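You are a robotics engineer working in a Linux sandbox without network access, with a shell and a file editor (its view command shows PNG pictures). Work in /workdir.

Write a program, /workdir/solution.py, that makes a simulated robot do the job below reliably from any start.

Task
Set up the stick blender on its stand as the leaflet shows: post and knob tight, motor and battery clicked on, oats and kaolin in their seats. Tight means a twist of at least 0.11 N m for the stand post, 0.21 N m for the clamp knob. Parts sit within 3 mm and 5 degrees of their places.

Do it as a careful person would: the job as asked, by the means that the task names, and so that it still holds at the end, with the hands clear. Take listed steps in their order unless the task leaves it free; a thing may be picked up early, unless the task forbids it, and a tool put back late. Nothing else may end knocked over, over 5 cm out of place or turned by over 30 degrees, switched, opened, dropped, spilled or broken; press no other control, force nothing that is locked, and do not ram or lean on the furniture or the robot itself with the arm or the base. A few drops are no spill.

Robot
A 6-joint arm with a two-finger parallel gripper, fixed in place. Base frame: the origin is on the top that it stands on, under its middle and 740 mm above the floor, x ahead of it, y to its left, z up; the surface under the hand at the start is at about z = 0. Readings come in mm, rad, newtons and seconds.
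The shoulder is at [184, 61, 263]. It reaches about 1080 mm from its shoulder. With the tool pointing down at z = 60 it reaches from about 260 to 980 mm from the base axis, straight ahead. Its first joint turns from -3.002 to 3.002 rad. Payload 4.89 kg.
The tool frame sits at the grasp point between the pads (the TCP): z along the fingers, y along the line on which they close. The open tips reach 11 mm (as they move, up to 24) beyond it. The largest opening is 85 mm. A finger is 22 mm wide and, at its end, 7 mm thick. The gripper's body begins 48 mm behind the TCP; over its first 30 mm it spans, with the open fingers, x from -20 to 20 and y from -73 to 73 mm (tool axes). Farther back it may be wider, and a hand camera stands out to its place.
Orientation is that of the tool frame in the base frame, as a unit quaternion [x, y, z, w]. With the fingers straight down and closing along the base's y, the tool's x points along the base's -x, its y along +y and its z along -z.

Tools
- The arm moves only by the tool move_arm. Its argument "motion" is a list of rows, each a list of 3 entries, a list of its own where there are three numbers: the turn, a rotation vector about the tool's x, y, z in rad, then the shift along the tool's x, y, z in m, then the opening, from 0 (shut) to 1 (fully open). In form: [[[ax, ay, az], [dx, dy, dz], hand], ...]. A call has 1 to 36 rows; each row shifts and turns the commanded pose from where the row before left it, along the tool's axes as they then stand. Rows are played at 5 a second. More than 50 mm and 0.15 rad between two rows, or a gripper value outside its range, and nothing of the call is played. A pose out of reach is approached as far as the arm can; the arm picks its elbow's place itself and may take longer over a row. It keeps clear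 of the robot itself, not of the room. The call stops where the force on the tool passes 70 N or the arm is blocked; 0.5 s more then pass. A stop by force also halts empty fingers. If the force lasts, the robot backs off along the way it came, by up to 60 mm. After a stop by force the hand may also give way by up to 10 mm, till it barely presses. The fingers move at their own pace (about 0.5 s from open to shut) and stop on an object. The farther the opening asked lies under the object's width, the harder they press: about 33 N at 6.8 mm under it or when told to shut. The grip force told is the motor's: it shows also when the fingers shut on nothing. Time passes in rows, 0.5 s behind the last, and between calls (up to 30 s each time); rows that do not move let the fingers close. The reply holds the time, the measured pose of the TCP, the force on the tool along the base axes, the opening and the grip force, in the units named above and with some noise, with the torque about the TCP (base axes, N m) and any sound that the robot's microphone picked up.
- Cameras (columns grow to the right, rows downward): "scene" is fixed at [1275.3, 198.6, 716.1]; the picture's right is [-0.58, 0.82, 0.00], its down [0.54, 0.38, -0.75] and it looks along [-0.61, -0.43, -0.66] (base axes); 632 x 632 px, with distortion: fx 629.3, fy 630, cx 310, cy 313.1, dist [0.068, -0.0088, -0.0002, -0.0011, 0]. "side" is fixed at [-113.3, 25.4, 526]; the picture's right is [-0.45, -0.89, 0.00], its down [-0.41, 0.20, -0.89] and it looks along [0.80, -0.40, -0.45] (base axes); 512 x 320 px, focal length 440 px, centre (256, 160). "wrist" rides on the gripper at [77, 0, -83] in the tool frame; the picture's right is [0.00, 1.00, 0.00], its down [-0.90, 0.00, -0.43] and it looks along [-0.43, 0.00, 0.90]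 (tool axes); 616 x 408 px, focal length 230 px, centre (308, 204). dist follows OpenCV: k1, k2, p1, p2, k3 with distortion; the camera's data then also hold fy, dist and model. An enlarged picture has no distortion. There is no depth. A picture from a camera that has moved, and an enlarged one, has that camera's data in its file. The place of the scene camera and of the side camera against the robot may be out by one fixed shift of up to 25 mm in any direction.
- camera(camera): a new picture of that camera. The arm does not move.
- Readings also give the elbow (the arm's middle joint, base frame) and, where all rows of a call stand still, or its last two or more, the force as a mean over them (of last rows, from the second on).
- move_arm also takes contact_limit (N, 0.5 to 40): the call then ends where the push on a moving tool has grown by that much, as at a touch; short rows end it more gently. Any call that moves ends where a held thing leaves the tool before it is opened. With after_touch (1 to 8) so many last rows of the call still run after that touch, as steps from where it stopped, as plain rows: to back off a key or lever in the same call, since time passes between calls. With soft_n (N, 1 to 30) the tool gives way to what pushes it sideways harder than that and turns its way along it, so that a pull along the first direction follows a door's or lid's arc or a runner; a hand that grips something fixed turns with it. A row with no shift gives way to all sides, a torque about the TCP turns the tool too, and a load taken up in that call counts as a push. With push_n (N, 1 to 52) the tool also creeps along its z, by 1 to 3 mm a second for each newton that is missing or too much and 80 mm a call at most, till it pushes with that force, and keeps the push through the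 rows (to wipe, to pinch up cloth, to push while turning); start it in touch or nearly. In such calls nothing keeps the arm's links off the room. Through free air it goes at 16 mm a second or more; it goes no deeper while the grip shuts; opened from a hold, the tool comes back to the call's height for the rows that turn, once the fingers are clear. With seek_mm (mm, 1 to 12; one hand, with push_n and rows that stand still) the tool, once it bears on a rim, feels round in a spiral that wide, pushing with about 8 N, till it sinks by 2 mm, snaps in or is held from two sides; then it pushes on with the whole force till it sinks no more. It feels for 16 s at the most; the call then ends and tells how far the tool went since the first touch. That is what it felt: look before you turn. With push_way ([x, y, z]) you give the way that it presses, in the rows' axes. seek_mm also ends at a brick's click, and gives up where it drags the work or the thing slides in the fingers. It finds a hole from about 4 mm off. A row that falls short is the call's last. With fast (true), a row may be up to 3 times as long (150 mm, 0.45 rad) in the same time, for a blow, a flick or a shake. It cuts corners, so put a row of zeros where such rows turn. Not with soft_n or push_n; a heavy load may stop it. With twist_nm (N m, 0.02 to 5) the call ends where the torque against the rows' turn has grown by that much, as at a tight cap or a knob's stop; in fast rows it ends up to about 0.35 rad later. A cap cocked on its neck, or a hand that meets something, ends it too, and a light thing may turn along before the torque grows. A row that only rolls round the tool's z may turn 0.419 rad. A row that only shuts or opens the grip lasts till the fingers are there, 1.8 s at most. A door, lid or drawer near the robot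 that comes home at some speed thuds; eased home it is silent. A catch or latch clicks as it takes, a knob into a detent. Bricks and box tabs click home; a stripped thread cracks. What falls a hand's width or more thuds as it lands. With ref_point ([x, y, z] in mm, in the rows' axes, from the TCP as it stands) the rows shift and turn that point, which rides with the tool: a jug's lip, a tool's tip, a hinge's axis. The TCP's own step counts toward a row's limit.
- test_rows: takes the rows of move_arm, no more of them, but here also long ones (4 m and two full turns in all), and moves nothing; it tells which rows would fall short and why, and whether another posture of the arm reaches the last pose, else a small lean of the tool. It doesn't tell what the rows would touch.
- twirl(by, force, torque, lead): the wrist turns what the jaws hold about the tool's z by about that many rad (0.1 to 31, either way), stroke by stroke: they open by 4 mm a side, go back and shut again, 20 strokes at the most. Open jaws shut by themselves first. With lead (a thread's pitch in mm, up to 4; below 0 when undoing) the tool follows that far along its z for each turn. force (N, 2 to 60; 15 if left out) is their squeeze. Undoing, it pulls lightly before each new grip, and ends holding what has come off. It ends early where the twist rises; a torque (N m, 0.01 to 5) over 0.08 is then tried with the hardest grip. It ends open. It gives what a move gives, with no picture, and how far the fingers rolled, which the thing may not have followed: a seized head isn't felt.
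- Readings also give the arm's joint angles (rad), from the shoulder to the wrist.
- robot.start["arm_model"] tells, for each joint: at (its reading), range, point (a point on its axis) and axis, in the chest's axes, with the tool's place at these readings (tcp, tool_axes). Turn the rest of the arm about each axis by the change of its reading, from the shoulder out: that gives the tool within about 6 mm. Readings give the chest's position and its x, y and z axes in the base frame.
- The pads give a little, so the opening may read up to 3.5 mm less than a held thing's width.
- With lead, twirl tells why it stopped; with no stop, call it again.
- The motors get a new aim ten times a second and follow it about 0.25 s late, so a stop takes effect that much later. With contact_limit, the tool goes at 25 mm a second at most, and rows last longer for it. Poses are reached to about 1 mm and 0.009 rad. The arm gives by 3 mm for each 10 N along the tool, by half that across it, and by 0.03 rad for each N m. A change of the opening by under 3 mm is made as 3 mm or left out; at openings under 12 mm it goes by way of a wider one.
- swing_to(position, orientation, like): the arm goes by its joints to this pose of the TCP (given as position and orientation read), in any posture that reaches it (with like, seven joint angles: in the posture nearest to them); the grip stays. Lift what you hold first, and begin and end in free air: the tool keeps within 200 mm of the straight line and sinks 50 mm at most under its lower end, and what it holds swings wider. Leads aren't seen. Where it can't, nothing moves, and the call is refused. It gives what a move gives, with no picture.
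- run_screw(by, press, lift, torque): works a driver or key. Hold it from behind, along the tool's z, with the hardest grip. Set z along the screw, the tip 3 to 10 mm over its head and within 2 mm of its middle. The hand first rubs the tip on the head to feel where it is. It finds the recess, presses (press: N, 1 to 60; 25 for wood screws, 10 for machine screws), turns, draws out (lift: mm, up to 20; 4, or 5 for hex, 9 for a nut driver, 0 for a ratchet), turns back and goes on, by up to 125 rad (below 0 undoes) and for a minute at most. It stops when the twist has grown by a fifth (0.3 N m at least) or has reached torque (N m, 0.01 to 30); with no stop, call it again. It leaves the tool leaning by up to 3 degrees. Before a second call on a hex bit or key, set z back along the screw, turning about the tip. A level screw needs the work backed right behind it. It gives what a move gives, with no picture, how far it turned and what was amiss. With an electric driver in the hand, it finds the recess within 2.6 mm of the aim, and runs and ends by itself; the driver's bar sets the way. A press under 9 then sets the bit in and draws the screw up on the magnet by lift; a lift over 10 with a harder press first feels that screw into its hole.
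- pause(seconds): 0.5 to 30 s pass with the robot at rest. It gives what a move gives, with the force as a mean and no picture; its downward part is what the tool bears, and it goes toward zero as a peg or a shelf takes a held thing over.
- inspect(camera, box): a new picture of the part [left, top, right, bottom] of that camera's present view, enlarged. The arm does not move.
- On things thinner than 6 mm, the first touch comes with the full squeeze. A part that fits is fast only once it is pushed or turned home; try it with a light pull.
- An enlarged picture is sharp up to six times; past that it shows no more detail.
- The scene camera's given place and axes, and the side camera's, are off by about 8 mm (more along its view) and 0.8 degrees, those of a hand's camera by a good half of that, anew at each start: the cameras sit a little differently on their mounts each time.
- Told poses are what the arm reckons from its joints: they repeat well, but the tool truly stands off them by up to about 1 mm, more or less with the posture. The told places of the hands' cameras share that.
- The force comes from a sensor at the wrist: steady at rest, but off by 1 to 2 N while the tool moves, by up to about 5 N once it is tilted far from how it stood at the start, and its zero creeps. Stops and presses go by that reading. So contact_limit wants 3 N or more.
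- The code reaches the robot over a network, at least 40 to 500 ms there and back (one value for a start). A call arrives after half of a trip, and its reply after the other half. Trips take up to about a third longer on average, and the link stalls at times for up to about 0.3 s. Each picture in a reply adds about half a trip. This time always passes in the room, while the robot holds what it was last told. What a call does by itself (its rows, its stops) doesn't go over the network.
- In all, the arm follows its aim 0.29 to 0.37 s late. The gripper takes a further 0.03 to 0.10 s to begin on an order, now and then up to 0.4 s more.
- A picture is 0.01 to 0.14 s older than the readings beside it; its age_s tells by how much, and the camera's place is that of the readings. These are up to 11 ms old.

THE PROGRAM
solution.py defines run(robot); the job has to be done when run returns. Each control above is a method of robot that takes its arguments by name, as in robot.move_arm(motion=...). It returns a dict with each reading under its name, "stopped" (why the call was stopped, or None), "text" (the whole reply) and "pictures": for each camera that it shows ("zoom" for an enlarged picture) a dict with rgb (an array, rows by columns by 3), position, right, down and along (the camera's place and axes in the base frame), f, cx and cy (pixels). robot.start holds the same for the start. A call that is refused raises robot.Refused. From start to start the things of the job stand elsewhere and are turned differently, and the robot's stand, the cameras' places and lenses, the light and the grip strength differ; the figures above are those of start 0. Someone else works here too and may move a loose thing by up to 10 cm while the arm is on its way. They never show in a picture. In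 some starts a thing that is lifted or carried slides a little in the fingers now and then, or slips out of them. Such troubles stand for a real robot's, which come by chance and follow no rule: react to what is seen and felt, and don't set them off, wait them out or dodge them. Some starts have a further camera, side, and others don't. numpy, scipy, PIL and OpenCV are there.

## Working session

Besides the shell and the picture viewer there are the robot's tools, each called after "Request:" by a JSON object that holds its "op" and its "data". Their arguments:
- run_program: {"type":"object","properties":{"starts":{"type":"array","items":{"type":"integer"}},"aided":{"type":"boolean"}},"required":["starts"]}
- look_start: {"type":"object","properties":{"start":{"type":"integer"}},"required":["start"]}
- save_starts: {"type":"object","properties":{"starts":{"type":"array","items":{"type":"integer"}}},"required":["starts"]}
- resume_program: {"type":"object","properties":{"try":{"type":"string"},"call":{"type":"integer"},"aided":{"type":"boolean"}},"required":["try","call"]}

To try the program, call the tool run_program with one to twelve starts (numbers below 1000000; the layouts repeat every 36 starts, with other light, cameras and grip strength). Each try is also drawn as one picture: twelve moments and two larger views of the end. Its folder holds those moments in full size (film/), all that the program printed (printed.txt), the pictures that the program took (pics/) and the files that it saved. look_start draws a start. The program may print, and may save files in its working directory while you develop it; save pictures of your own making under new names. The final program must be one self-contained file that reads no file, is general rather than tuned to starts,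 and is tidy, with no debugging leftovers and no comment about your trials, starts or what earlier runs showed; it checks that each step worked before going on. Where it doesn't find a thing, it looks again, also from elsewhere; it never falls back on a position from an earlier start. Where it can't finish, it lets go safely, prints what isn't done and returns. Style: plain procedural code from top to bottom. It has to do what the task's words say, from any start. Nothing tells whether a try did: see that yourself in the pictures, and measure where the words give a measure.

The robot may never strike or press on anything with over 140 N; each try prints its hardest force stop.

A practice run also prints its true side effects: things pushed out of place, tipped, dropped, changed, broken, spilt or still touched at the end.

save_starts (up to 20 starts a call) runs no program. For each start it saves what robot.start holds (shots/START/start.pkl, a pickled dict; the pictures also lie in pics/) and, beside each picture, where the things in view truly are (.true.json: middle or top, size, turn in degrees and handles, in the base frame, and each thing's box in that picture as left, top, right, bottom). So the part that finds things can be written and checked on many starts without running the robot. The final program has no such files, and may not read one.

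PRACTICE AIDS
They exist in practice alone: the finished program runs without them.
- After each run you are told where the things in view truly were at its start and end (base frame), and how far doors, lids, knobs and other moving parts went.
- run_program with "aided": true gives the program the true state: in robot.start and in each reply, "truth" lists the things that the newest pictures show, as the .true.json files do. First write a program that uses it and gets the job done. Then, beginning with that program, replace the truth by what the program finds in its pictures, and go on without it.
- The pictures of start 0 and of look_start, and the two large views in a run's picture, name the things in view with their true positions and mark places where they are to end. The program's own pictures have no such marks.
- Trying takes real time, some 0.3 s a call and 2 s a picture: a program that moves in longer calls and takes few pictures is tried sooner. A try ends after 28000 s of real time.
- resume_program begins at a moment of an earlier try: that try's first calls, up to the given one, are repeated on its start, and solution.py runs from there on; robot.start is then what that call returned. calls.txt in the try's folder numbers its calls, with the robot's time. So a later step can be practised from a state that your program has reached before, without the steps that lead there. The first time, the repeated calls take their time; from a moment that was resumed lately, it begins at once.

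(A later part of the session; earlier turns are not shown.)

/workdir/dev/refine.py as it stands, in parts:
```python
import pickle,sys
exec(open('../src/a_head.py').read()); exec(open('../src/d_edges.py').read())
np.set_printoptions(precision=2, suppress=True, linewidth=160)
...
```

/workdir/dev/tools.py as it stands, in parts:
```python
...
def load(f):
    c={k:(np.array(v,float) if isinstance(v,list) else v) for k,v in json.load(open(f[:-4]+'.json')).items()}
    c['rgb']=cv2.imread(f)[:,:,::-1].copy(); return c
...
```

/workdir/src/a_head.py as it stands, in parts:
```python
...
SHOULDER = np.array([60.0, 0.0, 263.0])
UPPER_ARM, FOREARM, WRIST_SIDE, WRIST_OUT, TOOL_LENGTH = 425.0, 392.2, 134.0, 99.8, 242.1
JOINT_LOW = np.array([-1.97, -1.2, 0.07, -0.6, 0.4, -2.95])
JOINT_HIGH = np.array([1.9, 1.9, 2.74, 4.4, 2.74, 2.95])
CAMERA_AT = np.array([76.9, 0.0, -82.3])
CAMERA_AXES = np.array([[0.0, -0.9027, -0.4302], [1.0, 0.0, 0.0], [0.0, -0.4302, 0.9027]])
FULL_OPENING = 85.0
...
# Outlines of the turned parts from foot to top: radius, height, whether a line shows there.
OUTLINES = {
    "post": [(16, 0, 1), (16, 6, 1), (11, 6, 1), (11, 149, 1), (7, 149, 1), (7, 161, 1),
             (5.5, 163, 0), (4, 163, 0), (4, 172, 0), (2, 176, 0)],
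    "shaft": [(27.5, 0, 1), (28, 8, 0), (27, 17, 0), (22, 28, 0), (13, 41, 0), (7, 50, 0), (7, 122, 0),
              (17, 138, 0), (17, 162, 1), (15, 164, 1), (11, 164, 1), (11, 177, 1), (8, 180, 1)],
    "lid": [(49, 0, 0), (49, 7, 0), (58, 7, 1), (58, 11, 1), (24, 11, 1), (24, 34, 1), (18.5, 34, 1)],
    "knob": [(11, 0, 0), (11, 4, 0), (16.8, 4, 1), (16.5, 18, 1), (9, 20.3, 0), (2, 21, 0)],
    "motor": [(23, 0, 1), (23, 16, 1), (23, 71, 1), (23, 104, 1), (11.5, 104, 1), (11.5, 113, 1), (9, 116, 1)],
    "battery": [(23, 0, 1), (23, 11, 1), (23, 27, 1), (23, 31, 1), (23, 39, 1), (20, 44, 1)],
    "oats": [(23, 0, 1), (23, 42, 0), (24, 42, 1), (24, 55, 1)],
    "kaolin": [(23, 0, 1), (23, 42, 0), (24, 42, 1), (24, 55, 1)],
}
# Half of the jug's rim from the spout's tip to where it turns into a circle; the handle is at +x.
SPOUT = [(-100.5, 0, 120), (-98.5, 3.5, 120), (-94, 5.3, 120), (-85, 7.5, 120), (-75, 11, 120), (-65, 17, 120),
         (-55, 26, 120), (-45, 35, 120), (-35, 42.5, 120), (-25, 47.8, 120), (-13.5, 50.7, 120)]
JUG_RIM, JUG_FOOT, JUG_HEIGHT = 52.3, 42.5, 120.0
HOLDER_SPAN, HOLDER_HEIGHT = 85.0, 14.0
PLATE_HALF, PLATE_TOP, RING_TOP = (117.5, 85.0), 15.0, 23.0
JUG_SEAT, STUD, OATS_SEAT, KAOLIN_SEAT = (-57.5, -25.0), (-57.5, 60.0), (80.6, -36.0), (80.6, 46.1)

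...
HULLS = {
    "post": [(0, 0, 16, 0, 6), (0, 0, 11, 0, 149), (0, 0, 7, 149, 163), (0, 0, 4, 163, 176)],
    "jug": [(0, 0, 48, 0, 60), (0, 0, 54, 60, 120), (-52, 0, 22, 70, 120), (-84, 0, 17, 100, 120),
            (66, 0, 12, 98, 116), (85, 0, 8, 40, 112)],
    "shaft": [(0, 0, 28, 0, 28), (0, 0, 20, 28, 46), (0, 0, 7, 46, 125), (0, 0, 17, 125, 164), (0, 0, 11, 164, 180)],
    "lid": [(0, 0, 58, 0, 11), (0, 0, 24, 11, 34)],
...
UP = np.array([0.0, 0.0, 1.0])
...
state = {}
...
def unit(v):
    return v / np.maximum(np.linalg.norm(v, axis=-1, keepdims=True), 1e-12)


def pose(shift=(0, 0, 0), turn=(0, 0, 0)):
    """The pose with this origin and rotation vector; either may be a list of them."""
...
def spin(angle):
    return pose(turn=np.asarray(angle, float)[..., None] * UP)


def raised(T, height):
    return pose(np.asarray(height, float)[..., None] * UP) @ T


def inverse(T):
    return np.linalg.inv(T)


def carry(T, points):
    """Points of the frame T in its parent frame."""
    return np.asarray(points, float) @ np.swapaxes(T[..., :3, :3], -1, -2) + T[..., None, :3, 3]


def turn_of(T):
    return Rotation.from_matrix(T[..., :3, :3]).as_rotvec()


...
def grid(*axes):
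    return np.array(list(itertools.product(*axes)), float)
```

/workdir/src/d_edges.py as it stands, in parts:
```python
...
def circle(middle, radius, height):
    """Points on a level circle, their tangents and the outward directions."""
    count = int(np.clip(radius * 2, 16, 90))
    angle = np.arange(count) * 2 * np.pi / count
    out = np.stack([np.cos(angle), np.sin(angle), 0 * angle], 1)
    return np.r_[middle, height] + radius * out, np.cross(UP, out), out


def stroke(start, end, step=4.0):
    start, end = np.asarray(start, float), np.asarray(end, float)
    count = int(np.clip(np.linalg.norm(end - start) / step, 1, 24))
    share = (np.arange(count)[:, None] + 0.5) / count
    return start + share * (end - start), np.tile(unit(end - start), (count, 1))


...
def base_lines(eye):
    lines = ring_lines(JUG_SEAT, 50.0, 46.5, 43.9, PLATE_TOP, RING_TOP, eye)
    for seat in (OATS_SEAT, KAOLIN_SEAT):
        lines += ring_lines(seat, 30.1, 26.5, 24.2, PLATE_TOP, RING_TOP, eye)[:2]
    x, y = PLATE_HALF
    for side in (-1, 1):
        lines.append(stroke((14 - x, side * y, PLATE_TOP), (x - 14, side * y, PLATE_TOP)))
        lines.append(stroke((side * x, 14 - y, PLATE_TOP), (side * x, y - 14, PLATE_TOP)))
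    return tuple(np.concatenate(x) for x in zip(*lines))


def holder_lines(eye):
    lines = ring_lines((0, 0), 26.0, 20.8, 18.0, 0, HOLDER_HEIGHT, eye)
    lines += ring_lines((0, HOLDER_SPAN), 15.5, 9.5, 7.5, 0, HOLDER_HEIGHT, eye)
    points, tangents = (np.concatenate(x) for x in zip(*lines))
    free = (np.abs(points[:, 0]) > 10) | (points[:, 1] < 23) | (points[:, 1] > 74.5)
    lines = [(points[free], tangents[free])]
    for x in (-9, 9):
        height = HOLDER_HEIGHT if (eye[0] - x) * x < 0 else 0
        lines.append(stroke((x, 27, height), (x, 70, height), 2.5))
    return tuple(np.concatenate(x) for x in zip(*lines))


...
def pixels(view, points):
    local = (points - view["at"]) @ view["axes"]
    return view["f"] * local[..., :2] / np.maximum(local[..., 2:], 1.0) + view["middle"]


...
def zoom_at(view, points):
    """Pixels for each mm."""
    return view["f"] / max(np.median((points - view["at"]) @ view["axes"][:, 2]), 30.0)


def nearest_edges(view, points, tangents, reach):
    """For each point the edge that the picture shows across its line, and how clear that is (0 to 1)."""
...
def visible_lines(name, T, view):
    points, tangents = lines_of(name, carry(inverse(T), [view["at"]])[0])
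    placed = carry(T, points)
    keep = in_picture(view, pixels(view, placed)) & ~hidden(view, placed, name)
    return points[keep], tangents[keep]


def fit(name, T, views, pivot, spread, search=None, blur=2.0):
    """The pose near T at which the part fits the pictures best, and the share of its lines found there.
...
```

View /tmp/a.png

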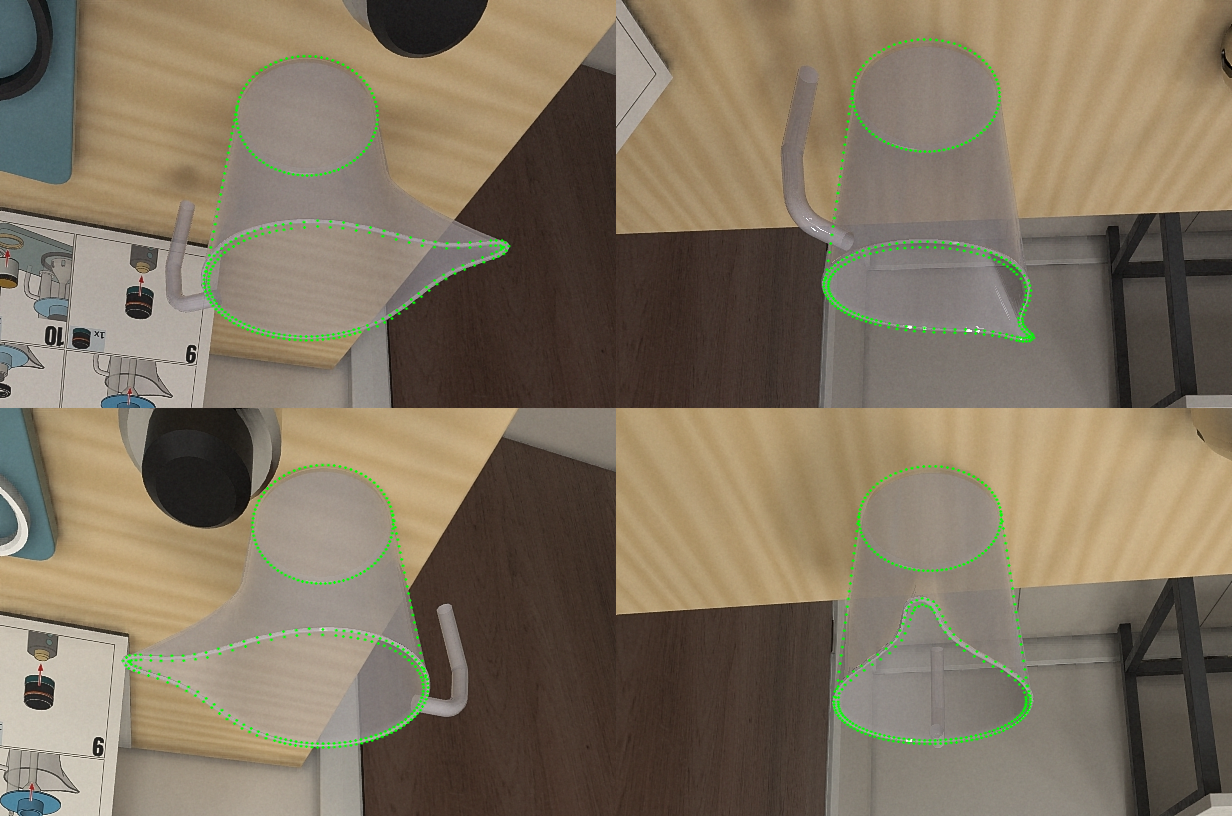

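```bash
cd /workdir/src && python3 - <<'EOF'
s=open('a_head.py').read()
a=s.index('OUTLINES = {'); b=s.index('# Half of the jug')
s=s[:a]+'''OUTLINES = {
    "post": [(16, 0, 1), (16, 6, 1), (11, 6, 1), (11, 148.7, 1), (7, 148.7, 1), (7, 160.5, 1),
             (5.5, 162.5, 0), (3.9, 162.5, 0), (3.9, 172, 0), (2, 176, 0)],
    "shaft": [(28, 0.5, 1), (28, 10, 0), (26.3, 17, 0), (21.5, 28, 0), (11.3, 41, 0), (7, 50, 0), (7, 124, 0),
              (17, 139.5, 0), (17, 164, 1), (15, 166, 1), (11, 166, 1), (11, 177, 1), (8, 180, 1)],
    "lid": [(49, 0, 0), (49, 6.5, 0), (58, 6.5, 0), (58, 9.5, 1), (24, 11.5, 1), (24, 34, 1), (18.4, 34, 1)],
    "knob": [(11, 0, 0), (11, 5.5, 0), (16.8, 5.5, 1), (16.6, 18.5, 1), (9, 20.5, 0), (2, 21, 0)],
    "motor": [(23, 0, 1), (23, 15.2, 1), (23, 70.2, 1), (22.8, 104.3, 1), (12, 104.3, 1), (12, 112.6, 1), (9.7, 116, 1)],
    "battery": [(23, 0, 1), (23, 11.7, 1), (23, 29.6, 1), (23, 33.7, 1), (23, 39.5, 1), (20, 44, 1)],
    "oats": [(23.5, 1, 1), (23.5, 43, 0), (24.1, 43, 1), (24, 54.7, 1)],
    "kaolin": [(23.5, 1, 1), (23.5, 43, 0), (24.1, 43, 1), (24, 54.7, 1)],
}
'''+s[b:]
s=s.replace('(117.5, 85.0), 15.0, 23.0','(117.5, 85.0), 16.0, 24.0').replace('52.3, 42.5, 120.0','52.4, 42.2, 120.0')
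s=s.replace('JUG_SEAT, STUD, OATS_SEAT, KAOLIN_SEAT = (-57.5, -25.0), (-57.5, 60.0), (80.6, -36.0), (80.6, 46.1)','JUG_SEAT, STUD, OATS_SEAT, KAOLIN_SEAT = (-57.6, -25.0), (-57.6, 60.0), (80.6, -36.0), (80.6, 46.1)')
s=s.replace('CAMERA_AXES = np.array([[0.0, -0.9027, -0.4302], [1.0, 0.0, 0.0], [0.0, -0.4302, 0.9027]])','CAMERA_AXES = np.array([[0.0, -0.90259, -0.43051], [1.0, 0.0, 0.0], [0.0, -0.43051, 0.90259]])')
open('a_head.py','w').write(s)
s=open('d_edges.py').read()
s=s.replace('''        lines.append(stroke((14 - x, side * y, PLATE_TOP), (x - 14, side * y, PLATE_TOP)))
        lines.append(stroke((side * x, 14 - y, PLATE_TOP), (side * x, y - 14, PLATE_TOP)))''','''        lines.append(stroke((14 - x, side * y, edge), (x - 14, side * y, edge)))
        lines.append(stroke((side * x, 14 - y, edge), (side * x, y - 14, edge)))''').replace("    x, y = PLATE_HALF\n","    (x, y), edge = PLATE_HALF, PLATE_TOP - 0.6\n")
s=s.replace('50.0, 46.5, 43.9','50.1, 46.6, 43.7').replace('30.1, 26.5, 24.2','30.1, 26.6, 24.2').replace('26.0, 20.8, 18.0','26.0, 20.7, 18.4').replace('15.5, 9.5, 7.5','15.2, 9.3, 7.6')
open('d_edges.py','w').write(s)
EOF
cat > b_room.py <<'EOF'
# ---------------------------------------------------------------- the arm's geometry

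def arm_points(q):
    """Elbow, first wrist joint, sideways direction and outward direction of the wrist for joint angles q."""
    swing, shoulder, elbow, wrist = (q[..., k, None] for k in range(4))
    ahead = np.cos(swing) * (1, 0, 0) + np.sin(swing) * (0, 1, 0)
    at_elbow = SHOULDER + UPPER_ARM * (ahead * np.sin(shoulder) + UP * np.cos(shoulder))
    at_wrist = at_elbow + FOREARM * (ahead * np.sin(shoulder + elbow) + UP * np.cos(shoulder + elbow))
    pitch = wrist - shoulder - elbow
    return at_elbow, at_wrist, np.cross(UP, ahead), ahead * np.cos(pitch) + UP * np.sin(pitch)


def tool_at(q):
    _, at_wrist, side, out = arm_points(q)
    z = np.cross(side, out) * np.sin(q[..., 4, None]) + side * np.cos(q[..., 4, None])
    x = np.cross(out, z) * np.sin(q[..., 5, None]) - out * np.cos(q[..., 5, None])
    T = pose(at_wrist + WRIST_SIDE * side + WRIST_OUT * out + TOOL_LENGTH * z)
    T[..., :3, :3] = np.stack([x, np.cross(z, x), z], -1)
    return T


def joints_for(T):
    """Joint angles for tool poses, elbow up, and whether they lie in the usable range."""
    x, z = T[..., :3, 0], T[..., :3, 2]
    centre = T[..., :3, 3] - TOOL_LENGTH * z - SHOULDER
    away = np.maximum(np.hypot(centre[..., 0], centre[..., 1]), WRIST_SIDE)
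    swing = np.arctan2(centre[..., 1], centre[..., 0]) - np.arcsin(WRIST_SIDE / away)
    ahead = np.stack([np.cos(swing), np.sin(swing), 0 * swing], -1)
    side = np.cross(UP, ahead)
    out = unit(np.cross(z, side))
    wrist = centre - WRIST_OUT * out
    far, high = (wrist * ahead).sum(-1), wrist[..., 2]
    bend = np.clip((far ** 2 + high ** 2 - UPPER_ARM ** 2 - FOREARM ** 2) / (2 * UPPER_ARM * FOREARM), -1, 1)
    elbow = np.arccos(bend)
    shoulder = np.arctan2(far, high) - np.arctan2(FOREARM * np.sin(elbow), UPPER_ARM + FOREARM * bend)
    q = np.stack([swing, shoulder, elbow, np.arctan2(out[..., 2], (out * ahead).sum(-1)) + shoulder + elbow,
                  np.arccos(np.clip((z * side).sum(-1), -1, 1)),
                  np.arctan2((x * np.cross(out, z)).sum(-1), -(x * out).sum(-1))], -1)
    return q, ((q > JOINT_LOW) & (q < JOINT_HIGH)).all(-1)


def tip_reach(width):
    """How far the finger tips stand beyond the TCP at this opening."""
    return np.sqrt(57.15 ** 2 - (width / 2 - 5.2) ** 2) - 32.8


def finger_balls(width, tip):
    """Balls (x, y, z, radius) that fill the two fingers in the tool frame."""
    half = width / 2
    rows = [(7.5, half + 3.5, tip - 3.5, 4.5), (0, half + 3.5, tip - 3.5, 4.5), (6.5, half + 4, tip - 13, 5.5),
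            (6, half + 5, tip - 24, 6.5), (5, half + 8, tip - 35, 9), (4, half + 13, tip - 47, 13)]
    return np.unique([(a * x, b * y, z, r) for x, y, z, r in rows for a in (-1, 1) for b in (-1, 1)], axis=0)


def hand_balls(width):
    """Balls that fill the gripper behind its fingers, with the camera."""
    half = width / 2
    rows = [(0, 0.7 * half + 24, -50, 20), (0, 0.3 * half + 38, -74, 22), (0, 16, -68, 20), (0, 0, -68, 20),
            (0, 0, -105, 42), (0, 0, -140, 44), (0, 0, -180, 45), (80, 0, -90, 25), (54, 0, -108, 14), (-52, 0, -105, 22)]
    return np.unique([(x, b * y, z, r) for x, y, z, r in rows for b in (-1, 1)], axis=0)


def tool_balls(width, shut_to=None):
    """The whole gripper at this opening; with shut_to, its tips as far out as they get while they close."""
    return np.vstack([finger_balls(width, tip_reach(width if shut_to is None else shut_to)), hand_balls(width)])


def part_balls(name, T):
    """Balls that fill a part at the pose T."""
    balls = []
    for x, y, radius, bottom, top in HULLS[name]:
        size = min(radius, (top - bottom) / 2, 18.0)
        count = 1 if radius - size < 3 else int(np.clip(4 * radius / size, 6, 14))
        ring = (radius - size if count > 1 else 0) * np.exp(2j * np.pi * np.arange(count) / count)
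        for z in np.linspace(bottom + size, top - size, int(np.ceil((top - bottom - 2 * size) / (1.5 * size))) + 1):
            balls += [(x + k.real, y + k.imag, z, size if count > 1 else min(radius, size + 2)) for k in ring]
    balls = np.array(balls)
    return np.c_[carry(T, balls[:, :3]), balls[:, 3]]


# ---------------------------------------------------------------- free room

def box(T, size):
    """A box of this size round the origin of T."""
    return inverse(T), np.asarray(size, float) / 2


def cylinders_of(name, T):
    return [(carry(T, [(x, y, (bottom + top) / 2)])[0], T[:3, 2], radius, (top - bottom) / 2)
            for x, y, radius, bottom, top in HULLS[name]]


def room(without=()):
    """The boxes and cylinders of all that is known to stand about."""
    boxes = [box(pose((30, -25, 60)), (300, 400, 90)), box(pose((-85, -160, 500)), (70, 70, 1000))] + state["fixtures"]
    cylinders = list(state["clutter"])
    for name, T in state["poses"].items():
        if name == "base" and name not in without:
            boxes.append(box(T @ pose((0, 0, RING_TOP / 2)), (2 * PLATE_HALF[0], 2 * PLATE_HALF[1], RING_TOP)))
        elif name not in without:
            cylinders += cylinders_of(name, T)
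    return boxes, cylinders


def distance(points, things):
    """From each point to the nearest of these things; below zero inside one."""
    flat = points.reshape(-1, 3).astype(np.float32)
    nearest = np.full(len(flat), 1e4, np.float32)
    boxes, cylinders = things
    for T, half in boxes:
        out = np.abs(flat @ np.float32(T[:3, :3].T) + np.float32(T[:3, 3])) - np.float32(half)
        deepest = np.maximum(np.maximum(out[:, 0], out[:, 1]), out[:, 2])
        out = np.maximum(out, 0)
        nearest = np.minimum(nearest, np.sqrt(np.einsum("ij,ij->i", out, out)) + np.minimum(deepest, 0))
    for middle, axis, radius, half in cylinders:
        off = flat - np.float32(middle)
        along = off @ np.float32(axis)
        side = np.sqrt(np.maximum(np.einsum("ij,ij->i", off, off) - along ** 2, 0)) - np.float32(radius)
        end = np.abs(along) - np.float32(half)
        nearest = np.minimum(nearest, np.hypot(np.maximum(side, 0), np.maximum(end, 0)) + np.minimum(np.maximum(side, end), 0))
    return nearest.reshape(points.shape[:-1])


def clearance(tools, balls, things, floor=0.0):
    """The least gap that hand, load and arm leave at each tool pose; -1000 where the arm can't take it.

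    The gap to the table counts as floor mm wider, for finger tips that are meant to come close to it.
    """
    q, usable = joints_for(tools)
    gaps = np.full(usable.shape, -1000.0)
    if not usable.any():
        return gaps
    tools, (elbow, wrist, side, out) = tools[usable], arm_points(q[usable])
    hand = carry(tools, balls[:, :3])
    centre = wrist + WRIST_SIDE * side + WRIST_OUT * out
    arm = np.stack([centre, centre - 50 * out, centre - 110 * out, wrist + 60 * side, wrist - 10 * side]
                   + [wrist + share * (elbow - wrist) for share in (0.2, 0.4, 0.6, 0.8, 1.0)], 1)
    least = np.minimum(distance(hand, things), hand[..., 2] + floor) - balls[:, 3]
    least = np.minimum(least.min(1), np.minimum(distance(arm, things), arm[..., 2]).min(1) - 66)
    for start, end, radius in ((wrist, elbow, 52), (SHOULDER + 138 * side, elbow + 138 * side, 72),
                               (0 * side + SHOULDER, 0 * side + SHOULDER - 160 * UP, 80)):
        off, link = hand - start[:, None], (end - start)[:, None]
        share = np.clip((off * link).sum(-1, keepdims=True) / (link * link).sum(-1, keepdims=True), 0, 1)
        least = np.minimum(least, (np.linalg.norm(off - share * link, axis=-1) - balls[:, 3]).min(1) - radius + 10)
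    gaps[usable] = least
    return gaps


EOF
cat > c_move.py <<'EOF'
# ---------------------------------------------------------------- moving the arm

class Trouble(Exception):
    """A step did not go as planned."""


def take_in(reply):
    """Notes the readings of a reply."""
    state["reply"] = reply
    state["tool"] = pose(reply["position"], Rotation.from_quat(reply["orientation"]).as_rotvec())
    return reply


def straight(start, end, step=45.0, angle=0.14):
    """Tool poses along the straight way from start to end, a row apart."""
    turn, shift = turn_of(inverse(start) @ end), end[:3, 3] - start[:3, 3]
    count = max(1, int(np.ceil(max(np.linalg.norm(shift) / step, np.linalg.norm(turn) / angle) - 1e-6)))
    share = np.arange(1, count + 1)[:, None] / count
    return pose(share * shift) @ start @ pose(turn=share * turn)


def swung(start, end):
    """Tool poses along the way on which all joints turn evenly, a row apart."""
    first, last = joints_for(np.array([start, end]))[0]
    fine = tool_at(first + np.linspace(0, 1, 241)[:, None] * (last - first))
    steps = inverse(fine[:-1]) @ fine[1:]
    length = np.r_[0, np.cumsum(np.maximum(np.linalg.norm(steps[:, :3, 3], axis=1) / 44,
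                                           np.linalg.norm(turn_of(steps), axis=1) / 0.135))]
    share = np.interp(np.linspace(0, length[-1], max(1, int(np.ceil(length[-1]))) + 1)[1:], length, np.linspace(0, 1, 241))
    return tool_at(first + share[:, None] * (last - first))


def rows_for(way):
    steps = inverse(np.concatenate([[state["aim"]], way[:-1]])) @ way
    opening = float(np.clip(state["opening"] / FULL_OPENING, 0, 1))
    return [[turn.tolist(), (step[:3, 3] / 1000).tolist(), opening] for turn, step in zip(turn_of(steps), steps)]


def follow(way, rest=0, **options):
    """Plays the tool poses and then rests for some rows; True if the whole way was gone."""
    way = np.concatenate([way] + [way[-1:]] * rest)
    for first in range(0, len(way), 36):
        piece = way[first:first + 36]
        reply = take_in(state["robot"].move_arm(motion=rows_for(piece), **options))
        cut_short = bool(reply["stopped"]) or "out of reach" in reply["text"]
        state["aim"] = state["tool"] if cut_short or "push_n" in options else piece[-1]
        if cut_short:
            return False
    return True


def move(target, step=45.0, rest=0, **options):
    return follow(straight(state["aim"], target, step), rest, **options)


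def set_opening(width, rest=0):
    state["opening"] = width
    follow(np.array([state["aim"]]), rest)
    return state["reply"]["grip_width"]


def aloft(T, height, radius):
    """The pose T lifted to this height and drawn in to where the arm holds it with ease."""
    T = raised(T, max(height - T[2, 3], 0))
    outward = unit((T[:3, 3] - SHOULDER) * (1, 1, 0))
    away = (T[:3, 3] - SHOULDER) @ outward
    shifts = min(away, radius) - away + np.array(sorted(np.arange(-300, 301, 15), key=abs))
    options = pose(shifts[:, None] * outward) @ T
    q, usable = joints_for(options)
    usable &= (q[:, 2] > 0.3) & (q[:, 2] < 2.55)
    return options[usable.argmax()] if usable.any() else T


def route(start, goal, balls, things):
    """A way through free air from start to goal, or None."""
    ends = np.maximum(clearance(np.array([start, goal]), balls, things), -15)
    ways = [swung(start, goal)]
    for height, radius in ((150, 2000), (230, 2000), (310, 2000), (390, 2000), (470, 2000), (250, 700), (340, 620), (460, 560)):
        for back in (0, 90):
            first, last = (T @ pose((0, 0, -back)) for T in (start, goal))
            for leave, arrive in {(0, 0), (back, 0), (0, back), (back, back)} - ({(0, 0)} if back else set()):
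                stops = [start] + [first] * bool(leave) + [aloft(first if leave else start, height, radius)]
                later = [aloft(last if arrive else goal, height, radius)] + [last] * bool(arrive) + [goal]
                if joints_for(np.array(stops[1:] + later))[1].all():
                    ways.append(np.concatenate([straight(a, b) for a, b in zip(stops, stops[1:])] + [swung(stops[-1], later[0])]
                                               + [straight(a, b) for a, b in zip(later, later[1:])]))
    best, best_margin = None, -1e9
    for way in sorted(ways, key=len):
        whole = np.concatenate([[start], way])
        dense = np.stack([(2 * whole[:-1] + whole[1:]) / 3, (whole[:-1] + 2 * whole[1:]) / 3, whole[1:]], 1).reshape(-1, 4, 4)
        dense[:, :3, :3] = Rotation.from_matrix(dense[:, :3, :3]).as_matrix()
        if np.abs(np.diff(joints_for(whole)[0], axis=0)).max() > 0.6:
            continue
        gaps = clearance(dense, balls, things)
        gone, left = (np.linalg.norm(dense[:, :3, 3] - T[:3, 3], axis=1) for T in (start, goal))
        least = np.minimum(np.minimum(ends[0] - 2 + 0.1 * gone, ends[1] - 2 + 0.1 * left), 8)
        wanted = np.minimum(np.minimum(ends[0] - 2 + 0.3 * gone, ends[1] - 2 + 0.3 * left), 35)
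        if (gaps >= wanted).all():
            return way
        if (gaps >= least).all() and (gaps - wanted).min() > best_margin:
            best, best_margin = way, (gaps - wanted).min()
    return best


def travel(goal, rest=2):
    """Takes the hand, and what it holds, through free air to the goal."""
    state["aim"] = state["tool"]
    balls = tool_balls(state["reply"]["grip_width"])
    if state["held"]:
        balls = np.vstack([balls, part_balls(*state["held"])])
    way = route(state["tool"], goal, balls, room())
    if way is None:
        raise Trouble("there is no free way for the arm")
    if not follow(way, rest):
        raise Trouble("the arm was stopped on its way")


EOF
cat > e_see.py <<'EOF'
# ---------------------------------------------------------------- pictures

def corrected(view):
    """The view with the hand camera's measured seat put in for the told one."""
    seat = state["seat"]
    at = view["told_at"] - state["told_shift"] + view["told_axes"] @ seat[:3]
    return dict(view, at=at, axes=view["told_axes"] @ pose(turn=seat[3:])[:3, :3])


def as_view(picture):
    axes = Rotation.from_matrix(np.stack([picture["right"], picture["down"], picture["along"]], 1)).as_matrix()
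    lab = cv2.GaussianBlur(cv2.cvtColor(np.float32(picture["rgb"]) / 255, cv2.COLOR_RGB2Lab), (0, 0), 0.8)
    grain = np.median(np.linalg.norm(lab[:, 2:] - lab[:, :-2], axis=2)) / 2
    at = np.array(picture["position"], float)
    return {"rgb": np.asarray(picture["rgb"]), "lab": lab, "grain": 0.35 + 1.6 * grain, "f": picture["f"],
            "middle": np.array([picture["cx"], picture["cy"]]) - 0.5, "at": at, "axes": axes, "told_at": at, "told_axes": axes,
            "fingers": np.zeros((0, 4))}


def look(points=None, margin=12.0):
    """A picture of the hand camera; with points, enlarged to the part that shows them."""
    robot, tool = state["robot"], state["tool"]
    picture = None
    if points is not None:
        whole = state["robot"].start["pictures"]["wrist"]
        size = np.array(np.shape(whole["rgb"])[1::-1], float)
        guess = {"at": carry(tool, [CAMERA_AT])[0], "axes": tool[:3, :3] @ CAMERA_AXES, "f": whole["f"], "middle": size / 2}
        uv = np.clip(pixels(guess, points), 0, size)
        half = (np.ptp(uv, axis=0) / 2 + margin * zoom_at(guess, points) + 4)
        half = size / 2 * np.clip((half / (size / 2)).max(), 1 / 6, 1)
        middle = np.clip((uv.min(0) + uv.max(0)) / 2, half, size - half)
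        if half[0] < 0.45 * size[0]:
            picture = robot.inspect(camera="wrist", box=[int(k) for k in np.r_[middle - half, middle + half]])["pictures"]["zoom"]
    if picture is None:
        picture = robot.camera(camera="wrist")["pictures"]["wrist"]
    view = as_view(picture)
    turned = view["axes"] @ CAMERA_AXES.T
    view["shift"] = view["at"] - turned @ CAMERA_AT - tool[:3, 3]
    view["tool"] = pose(view["at"] - state["told_shift"] - turned @ CAMERA_AT, Rotation.from_matrix(turned).as_rotvec())
    balls = tool_balls(state["reply"]["grip_width"])
    balls = balls[(balls[:, 2] > -80) & (balls[:, 0] < 30)]
    view["fingers"] = np.c_[carry(view["tool"], balls[:, :3]), balls[:, 3]]
    view["held"] = state["held"] and (state["held"][0], view["tool"] @ state["held"][1])
    return corrected(view)


def behind_fingers(view, points):
    ray = unit(points - view["at"])
    off = view["fingers"][:, :3] - view["at"]
    along = ray @ off.T
    miss = (off ** 2).sum(1) - along ** 2
    nearer = along < np.linalg.norm(points - view["at"], axis=-1, keepdims=True) + 2
    return ((miss < (view["fingers"][:, 3] + 1) ** 2) & nearer).any(-1)


def hidden(view, points, name):
    """Which points of the named part lie behind the fingers or behind another thing."""
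    boxes, cylinders = room(without=(name, "jug", "base"))
    if view.get("held") and view["held"][0] not in (name, "jug"):
        cylinders += cylinders_of(*view["held"])
    reach = np.linalg.norm(view["at"] - points, axis=1, keepdims=True)
    rays = points[:, None] + unit(view["at"] - points)[:, None] * np.minimum(np.arange(3, 240, 8.0), reach - 5)[..., None]
    return (distance(rays, (boxes, cylinders)) < -0.5).any(1) | behind_fingers(view, points)


def corners_of(name, T):
    """Points that span the part."""
    if name == "base":
        return carry(T, grid((-PLATE_HALF[0], PLATE_HALF[0]), (-PLATE_HALF[1], PLATE_HALF[1]), (PLATE_TOP,)))
    return carry(T, np.vstack([circle((x, y), radius, z)[0][::4] for x, y, radius, *ends in HULLS[name] for z in ends]))


def facing(bearing, tilt=0.0, roll=0.0):
    """The tool's turn with the camera on the near side, leaning by tilt toward the bearing and rolled."""
    return spin(bearing) @ pose(turn=(0, np.pi - tilt, 0)) @ spin(roll)


def bearing_of(point):
    return np.arctan2(point[1] - SHOULDER[1], point[0] - SHOULDER[0])


def calibrate(views):
    """Measures the hand camera's seat, and the base, from pictures of the base taken from several sides."""
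    state["told_shift"] = np.mean([view["shift"] for view in views], 0)
    base = state["poses"]["base"]
    search = grid(np.arange(-15, 16, 3.0), np.arange(-15, 16, 3.0), [0], [0], [0], np.arange(-0.09, 0.091, 0.03))
    apparent = []
    for view in map(corrected, views):
        T, _ = fit("base", base, [view], base, (10, 10, 0, 0, 0, 0.1), search, blur=4.0)
        apparent.append(fit("base", T, [view], T, (5, 5, 6, 0.01, 0.01, 0.02), blur=3.0))
    good = [(view, T) for view, (T, share) in zip(views, apparent) if share > 0.45]
    if len(good) < 3:
        return False

    def misfit(values, matches):
        state["seat"] = values[3:]
        T = base @ pose((*values[:2], 0), (0, 0, values[2]))
        gaps = [((pixels(corrected(view), carry(T, points)) - uv) * across).sum(1) * clear
                for view, points, uv, across, clear in matches]
        return np.concatenate(gaps + [0.3 * values[3:] / (5, 5, 5, 0.008, 0.008, 0.008)])

    values = np.r_[0, 0, 0, state["seat"]]
    for reach, scale in ((1.0, 3.0), (1.2, 0.4), (0.8, 0.25)):
        matches = []
        for view, T in good:
            points, tangents = visible_lines("base", T, corrected(view))
            matches.append((view, points) + nearest_edges(corrected(view), carry(T, points), tangents @ T[:3, :3].T, reach))
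        values = least_squares(misfit, values, loss="soft_l1", f_scale=scale, x_scale="jac", args=(matches,), max_nfev=25).x
        gaps = misfit(values, matches)
        good = [(view, base @ pose((*values[:2], 0), (0, 0, values[2]))) for view, _ in good]
    state["poses"]["base"] = good[0][1]
    return np.median(np.abs(gaps)) < 0.3


def measure_base():
    """Looks at the base from four sides."""
    base = state["poses"]["base"]
    bearing = bearing_of(base[:3, 3])
    views = []
    for roll, height in ((2.5, 290), (1.3, 240), (0.0, 290), (-1.6, 240)):
        turn = facing(bearing, 0, roll)
        for more in (0, 50, 100):
            goal = aloft(pose(base[:3, 3] + (height + more) * UP - 45 * turn[:3, 0]) @ turn, 0, 2000)
            if clearance(goal[None], tool_balls(FULL_OPENING), room())[0] > 25:
                travel(goal, rest=3)
                views.append(look(corners_of("base", base)))
                break
    if not calibrate(views):
        raise Trouble("the base could not be measured")


EOF
cat > ../dev/z_dev.py <<'EOF'
# ---------------------------------------------------------------- DEV ONLY
import time, pickle, traceback
np.set_printoptions(precision=2, suppress=True, linewidth=170)
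SH={'stand post':'post','blender motor':'motor','stand blender shaft':'shaft','splash lid':'lid','holder arm':'holder','oats dose jar':'oats','kaolin dose jar':'kaolin','clamp knob':'knob','battery pack':'battery','blending jug':'jug','blender stand base':'base'}
LOG=[]
def log(*a):
    s=' '.join(('%.2f'%x if isinstance(x,float) else str(x)) for x in a)
    with open('log.txt','a') as f: f.write('%6.1f %s\n'%(state['reply']['time_s'] if 'reply' in state else 0,s))
def tpose(t):
    n=SH[t['name']]; T=pose((*t['centre'][:2],0),(0,0,np.radians(t['yaw'])))
    if n=='post' and t['tilt']>45: return T@pose((0,0,t['centre'][2]),(0,np.radians(t['tilt']),0))@pose((0,0,-88))
    if n=='motor' and t['tilt']>45: return T@pose((0,0,23),(0,np.pi/2,0))@pose((0,0,-58))@spin(np.pi)
    if n=='holder': return T@pose((0,-37.25,0))
    if n=='jug': return T@pose((4.5,0,0))
    return T
def rep(tag):
    r=state['reply']
    extra=[l for l in r['text'].split('\n') if not l.startswith(('time_s','position','orientation','force:','torque','grip_w','gripper_f','joint a','elbow','chest','joints allow'))]
    log(tag,np.array(r['position']),'F',r['force'],'T',r['torque'],'w',r['grip_width'],r['gripper_force'],r['stopped'] or '',extra or '')
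EOF
cd ../dev; cat > e5.py <<'EOF'
def run(robot):
    state.update(robot=robot,poses={},fixtures=[],clutter=[],held=None,seat=np.zeros(6),told_shift=np.zeros(3),opening=85.)
    take_in(robot.start); state['aim']=state['tool']
    for t in robot.start['truth']:
        if t['name'] in SH: state['poses'][SH[t['name']]]=tpose(t)
    state['fixtures']=[box(pose((600,-600,133)),(1200,193,265))]
    t=time.process_time(); B=state['poses']['base']
    measure_base(); log('cal',state['seat'],state['told_shift'],state['poses']['base'][:3,3]-B[:3,3],time.process_time()-t)
    sc=as_view(robot.start['pictures']['scene']); P=np.array([700,-100,300.]); az=np.arctan2(*(sc['at']-P)[1::-1])
    out=[]
    for roll,w in ((0,85),(0,46),(0,20),(0,0),(np.pi/2,85)):
        T=pose(P)@facing(az+np.pi,0.,roll)
        T=pose((760,-60,120))@facing(az+np.pi+roll,0)
        if not joints_for(T)[1]: T=T@spin(np.pi)
        travel(T); set_opening(w,2); rep('w')
        u=pixels(sc,T[:3,3]+[0,0,70]); h=sc['f']*130/np.linalg.norm(sc['at']-T[:3,3])
        v=as_view(robot.inspect(camera='scene',box=[int(k) for k in np.r_[u-h,u+h].clip(0,632)])['pictures']['zoom'])
        b=tool_balls(state['reply']['grip_width']); im=v['rgb'][:,:,::-1].copy()
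        out.append((v,state['tool'],state['reply']['grip_width'],look()))
    for w in (85,46,20,0):
        set_opening(w); travel(pose((760,-60,40))@facing(0)); move(pose((760,-60,5))@facing(0),1.5,contact_limit=4); rep('touch %d'%w); move(raised(state['tool'],20))
    pickle.dump(out,open('g.pkl','wb'))
EOF
cat > build.sh <<'EOF'
#!/bin/bash
cd /workdir; cat src/*.py "${@/#/dev/}" > solution.py; python3 -m py_compile solution.py
EOF
chmod +x build.sh; ./build.sh z_dev.py e5.py
```

```text
(no output)
```

Request:
{"op": "run_program", "data": {"starts": [0], "aided": true}}

```text
start 0: the program ran to its end; ended at 94 s after 44 calls; force stops 0; side effects: none; picture: runs/009_start0/film.png
truly, at the start (base frame, mm): blender stand base middle [708.0, -347.0, 15.0], turned -176.0 degrees; blending jug middle [942.0, -369.0, 60.0], turned 103.0 degrees; stand blender shaft middle [866.0, -158.0, 90.0], turned 146.0 degrees; splash lid middle [479.0, -415.0, 17.0], turned 180.0 degrees; holder arm middle [630.0, -75.0, 7.0], turned -70.0 degrees; oats dose jar middle [374.0, -543.0, 28.0], turned 74.0 degrees; kaolin dose jar middle [314.0, -317.0, 28.0], turned 174.0 degrees; stand post middle [481.0, -297.0, 16.0], turned 18.0 degrees; clamp knob middle [742.0, -171.0, 11.0], turned -163.0 degrees; blender motor middle [1025.0, -155.0, 23.0], turned 136.0 degrees; battery pack middle [390.0, -265.0, 22.0], turned -178.0 degrees; letter n block middle [255.0, -248.0, 12.0], turned -90.0 degrees; letter l block middle [200.0, -248.0, 12.0], turned 0.0 degrees; letter a block middle [255.0, -183.0, 12.0], turned 180.0 degrees; lock wedge middle [145.0, -293.0, 11.0], turned 180.0 degrees; letter t block middle [200.0, -183.0, 12.0],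 turned 180.0 degrees
truly, at the end (base frame, mm): blender stand base middle [708.0, -347.0, 15.0], turned -176.0 degrees; blending jug middle [942.0, -369.0, 60.0], turned 103.0 degrees; stand blender shaft middle [866.0, -158.0, 90.0], turned 146.0 degrees; splash lid middle [479.0, -415.0, 17.0], turned 180.0 degrees; holder arm middle [630.0, -75.0, 7.0], turned -70.0 degrees; oats dose jar middle [374.0, -543.0, 28.0], turned 74.0 degrees; kaolin dose jar middle [314.0, -317.0, 28.0], turned 174.0 degrees; stand post middle [481.0, -297.0, 16.0], turned 18.0 degrees; clamp knob middle [742.0, -171.0, 11.0], turned -163.0 degrees; blender motor middle [1025.0, -155.0, 23.0], turned 136.0 degrees; battery pack middle [390.0, -265.0, 22.0], turned -178.0 degrees
```

```bash
cd /workdir; d=$(ls -d runs/* | tail -1); cat $d/log.txt | cut -c1-300; cat > dev/env.py <<'EOF'
import glob
for _f in sorted(glob.glob('/workdir/src/*.py')): exec(compile(open(_f).read(),_f,'exec'))
exec(open('/workdir/dev/z_dev.py').read())
def log(*a): print(*[('%.2f'%x if isinstance(x,float) else x) for x in a])
EOF
cat > /tmp/k.py <<EOF
exec(open('/workdir/dev/env.py').read())
ims=[];ims2=[]
for v,T,w,wv in pickle.load(open('$d/g.pkl','rb')):
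    b=tool_balls(w); im=cv2.convertScaleAbs(v['rgb'][:,:,::-1],alpha=1.8); P=carry(T,b[:,:3])
    for u,p,r in zip(pixels(v,P),P,b[:,3]): cv2.circle(im,tuple(int(k) for k in u),int(r*v['f']/((p-v['at'])@v['axes'][:,2])),(0,255,0),1,cv2.LINE_AA)
    ims.append(im); v=wv; im=cv2.convertScaleAbs(v['rgb'][:,:,::-1],alpha=1.8); P=v['fingers'][:,:3]
    for u,p,r in zip(pixels(v,P),P,v['fingers'][:,3]): cv2.circle(im,tuple(int(k) for k in u),int(r*v['f']/np.linalg.norm(p-v['at'])),(0,255,0),1,cv2.LINE_AA)
    ims2.append(np.pad(im,((0,0),(0,16),(0,0))))
cv2.imwrite('/tmp/a.png',np.vstack([np.hstack([ims[0],ims[2],ims[4]]),np.hstack(ims2[:3])]))
EOF
python3 /tmp/k.py
```

```text
  20.2 cal [-1.91 -4.17  0.39 -0.01 -0.    0.01] [-0.16  0.91  0.06] [-0.18  0.09  0.  ] 5.31
  34.0 w [760.3 -60.  120. ] F [-0.1, -0.6, 0.4] T [0.09, -0.02, 0.01] w 85.10 0.10  ['mean force: [-0.16, -0.41, 0.43]']
  39.2 w [760.4 -60.  119.9] F [-0.2, -0.4, 0.3] T [0.05, -0.02, 0.0] w 46.10 0.00  ['mean force: [-0.24, -0.27, 0.29]']
  44.1 w [759.3 -60.4 119.9] F [0.2, -0.1, 0.5] T [0.03, 0.04, 0.01] w 20.00 0.00  ['mean force: [-0.09, -0.18, 0.32]']
  49.1 w [760.3 -59.8 119.8] F [-0.2, -0.5, 0.3] T [0.09, -0.03, -0.01] w 0.00 25.30  ['mean force: [-0.09, -0.41, 0.12]']
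  56.6 w [760.1 -59.5 119.9] F [0.0, 0.4, 0.3] T [-0.04, 0.0, 0.02] w 84.80 0.00  ['mean force: [-0.09, 0.18, 0.16]']
  68.1 touch 85 [760.5 -59.9  10.9] F [-0.2, 0.4, 1.4] T [-0.05, -0.03, 0.01] w 84.80 0.20 stopped in row 23: the force on the tool changed by as much as was asked; the commanded pose now lies on the row's line, as far along as the tool got ["stopped in row 23: the force on the tool changed by as mu
  76.8 touch 46 [760.1 -59.7  21.5] F [-0.4, -0.1, 1.3] T [0.0, -0.05, 0.01] w 46.10 0.50 stopped in row 15: the force on the tool changed by as much as was asked; the commanded pose now lies on the row's line, as far along as the tool got ["stopped in row 15: the force on the tool changed by as muc
  84.9 touch 20 [760.3 -59.7  24.1] F [0.0, 0.3, 1.1] T [-0.02, 0.0, 0.02] w 20.00 0.10 stopped in row 13: the force on the tool changed by as much as was asked; the commanded pose now lies on the row's line, as far along as the tool got ["stopped in row 13: the force on the tool changed by as much 
  93.0 touch 0 [760.4 -60.2  23.8] F [0.1, 0.1, 1.1] T [-0.01, 0.03, 0.01] w 0.00 26.90 stopped in row 13: the force on the tool changed by as much as was asked; the commanded pose now lies on the row's line, as far along as the tool got ["stopped in row 13: the force on the tool changed by as much 
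```

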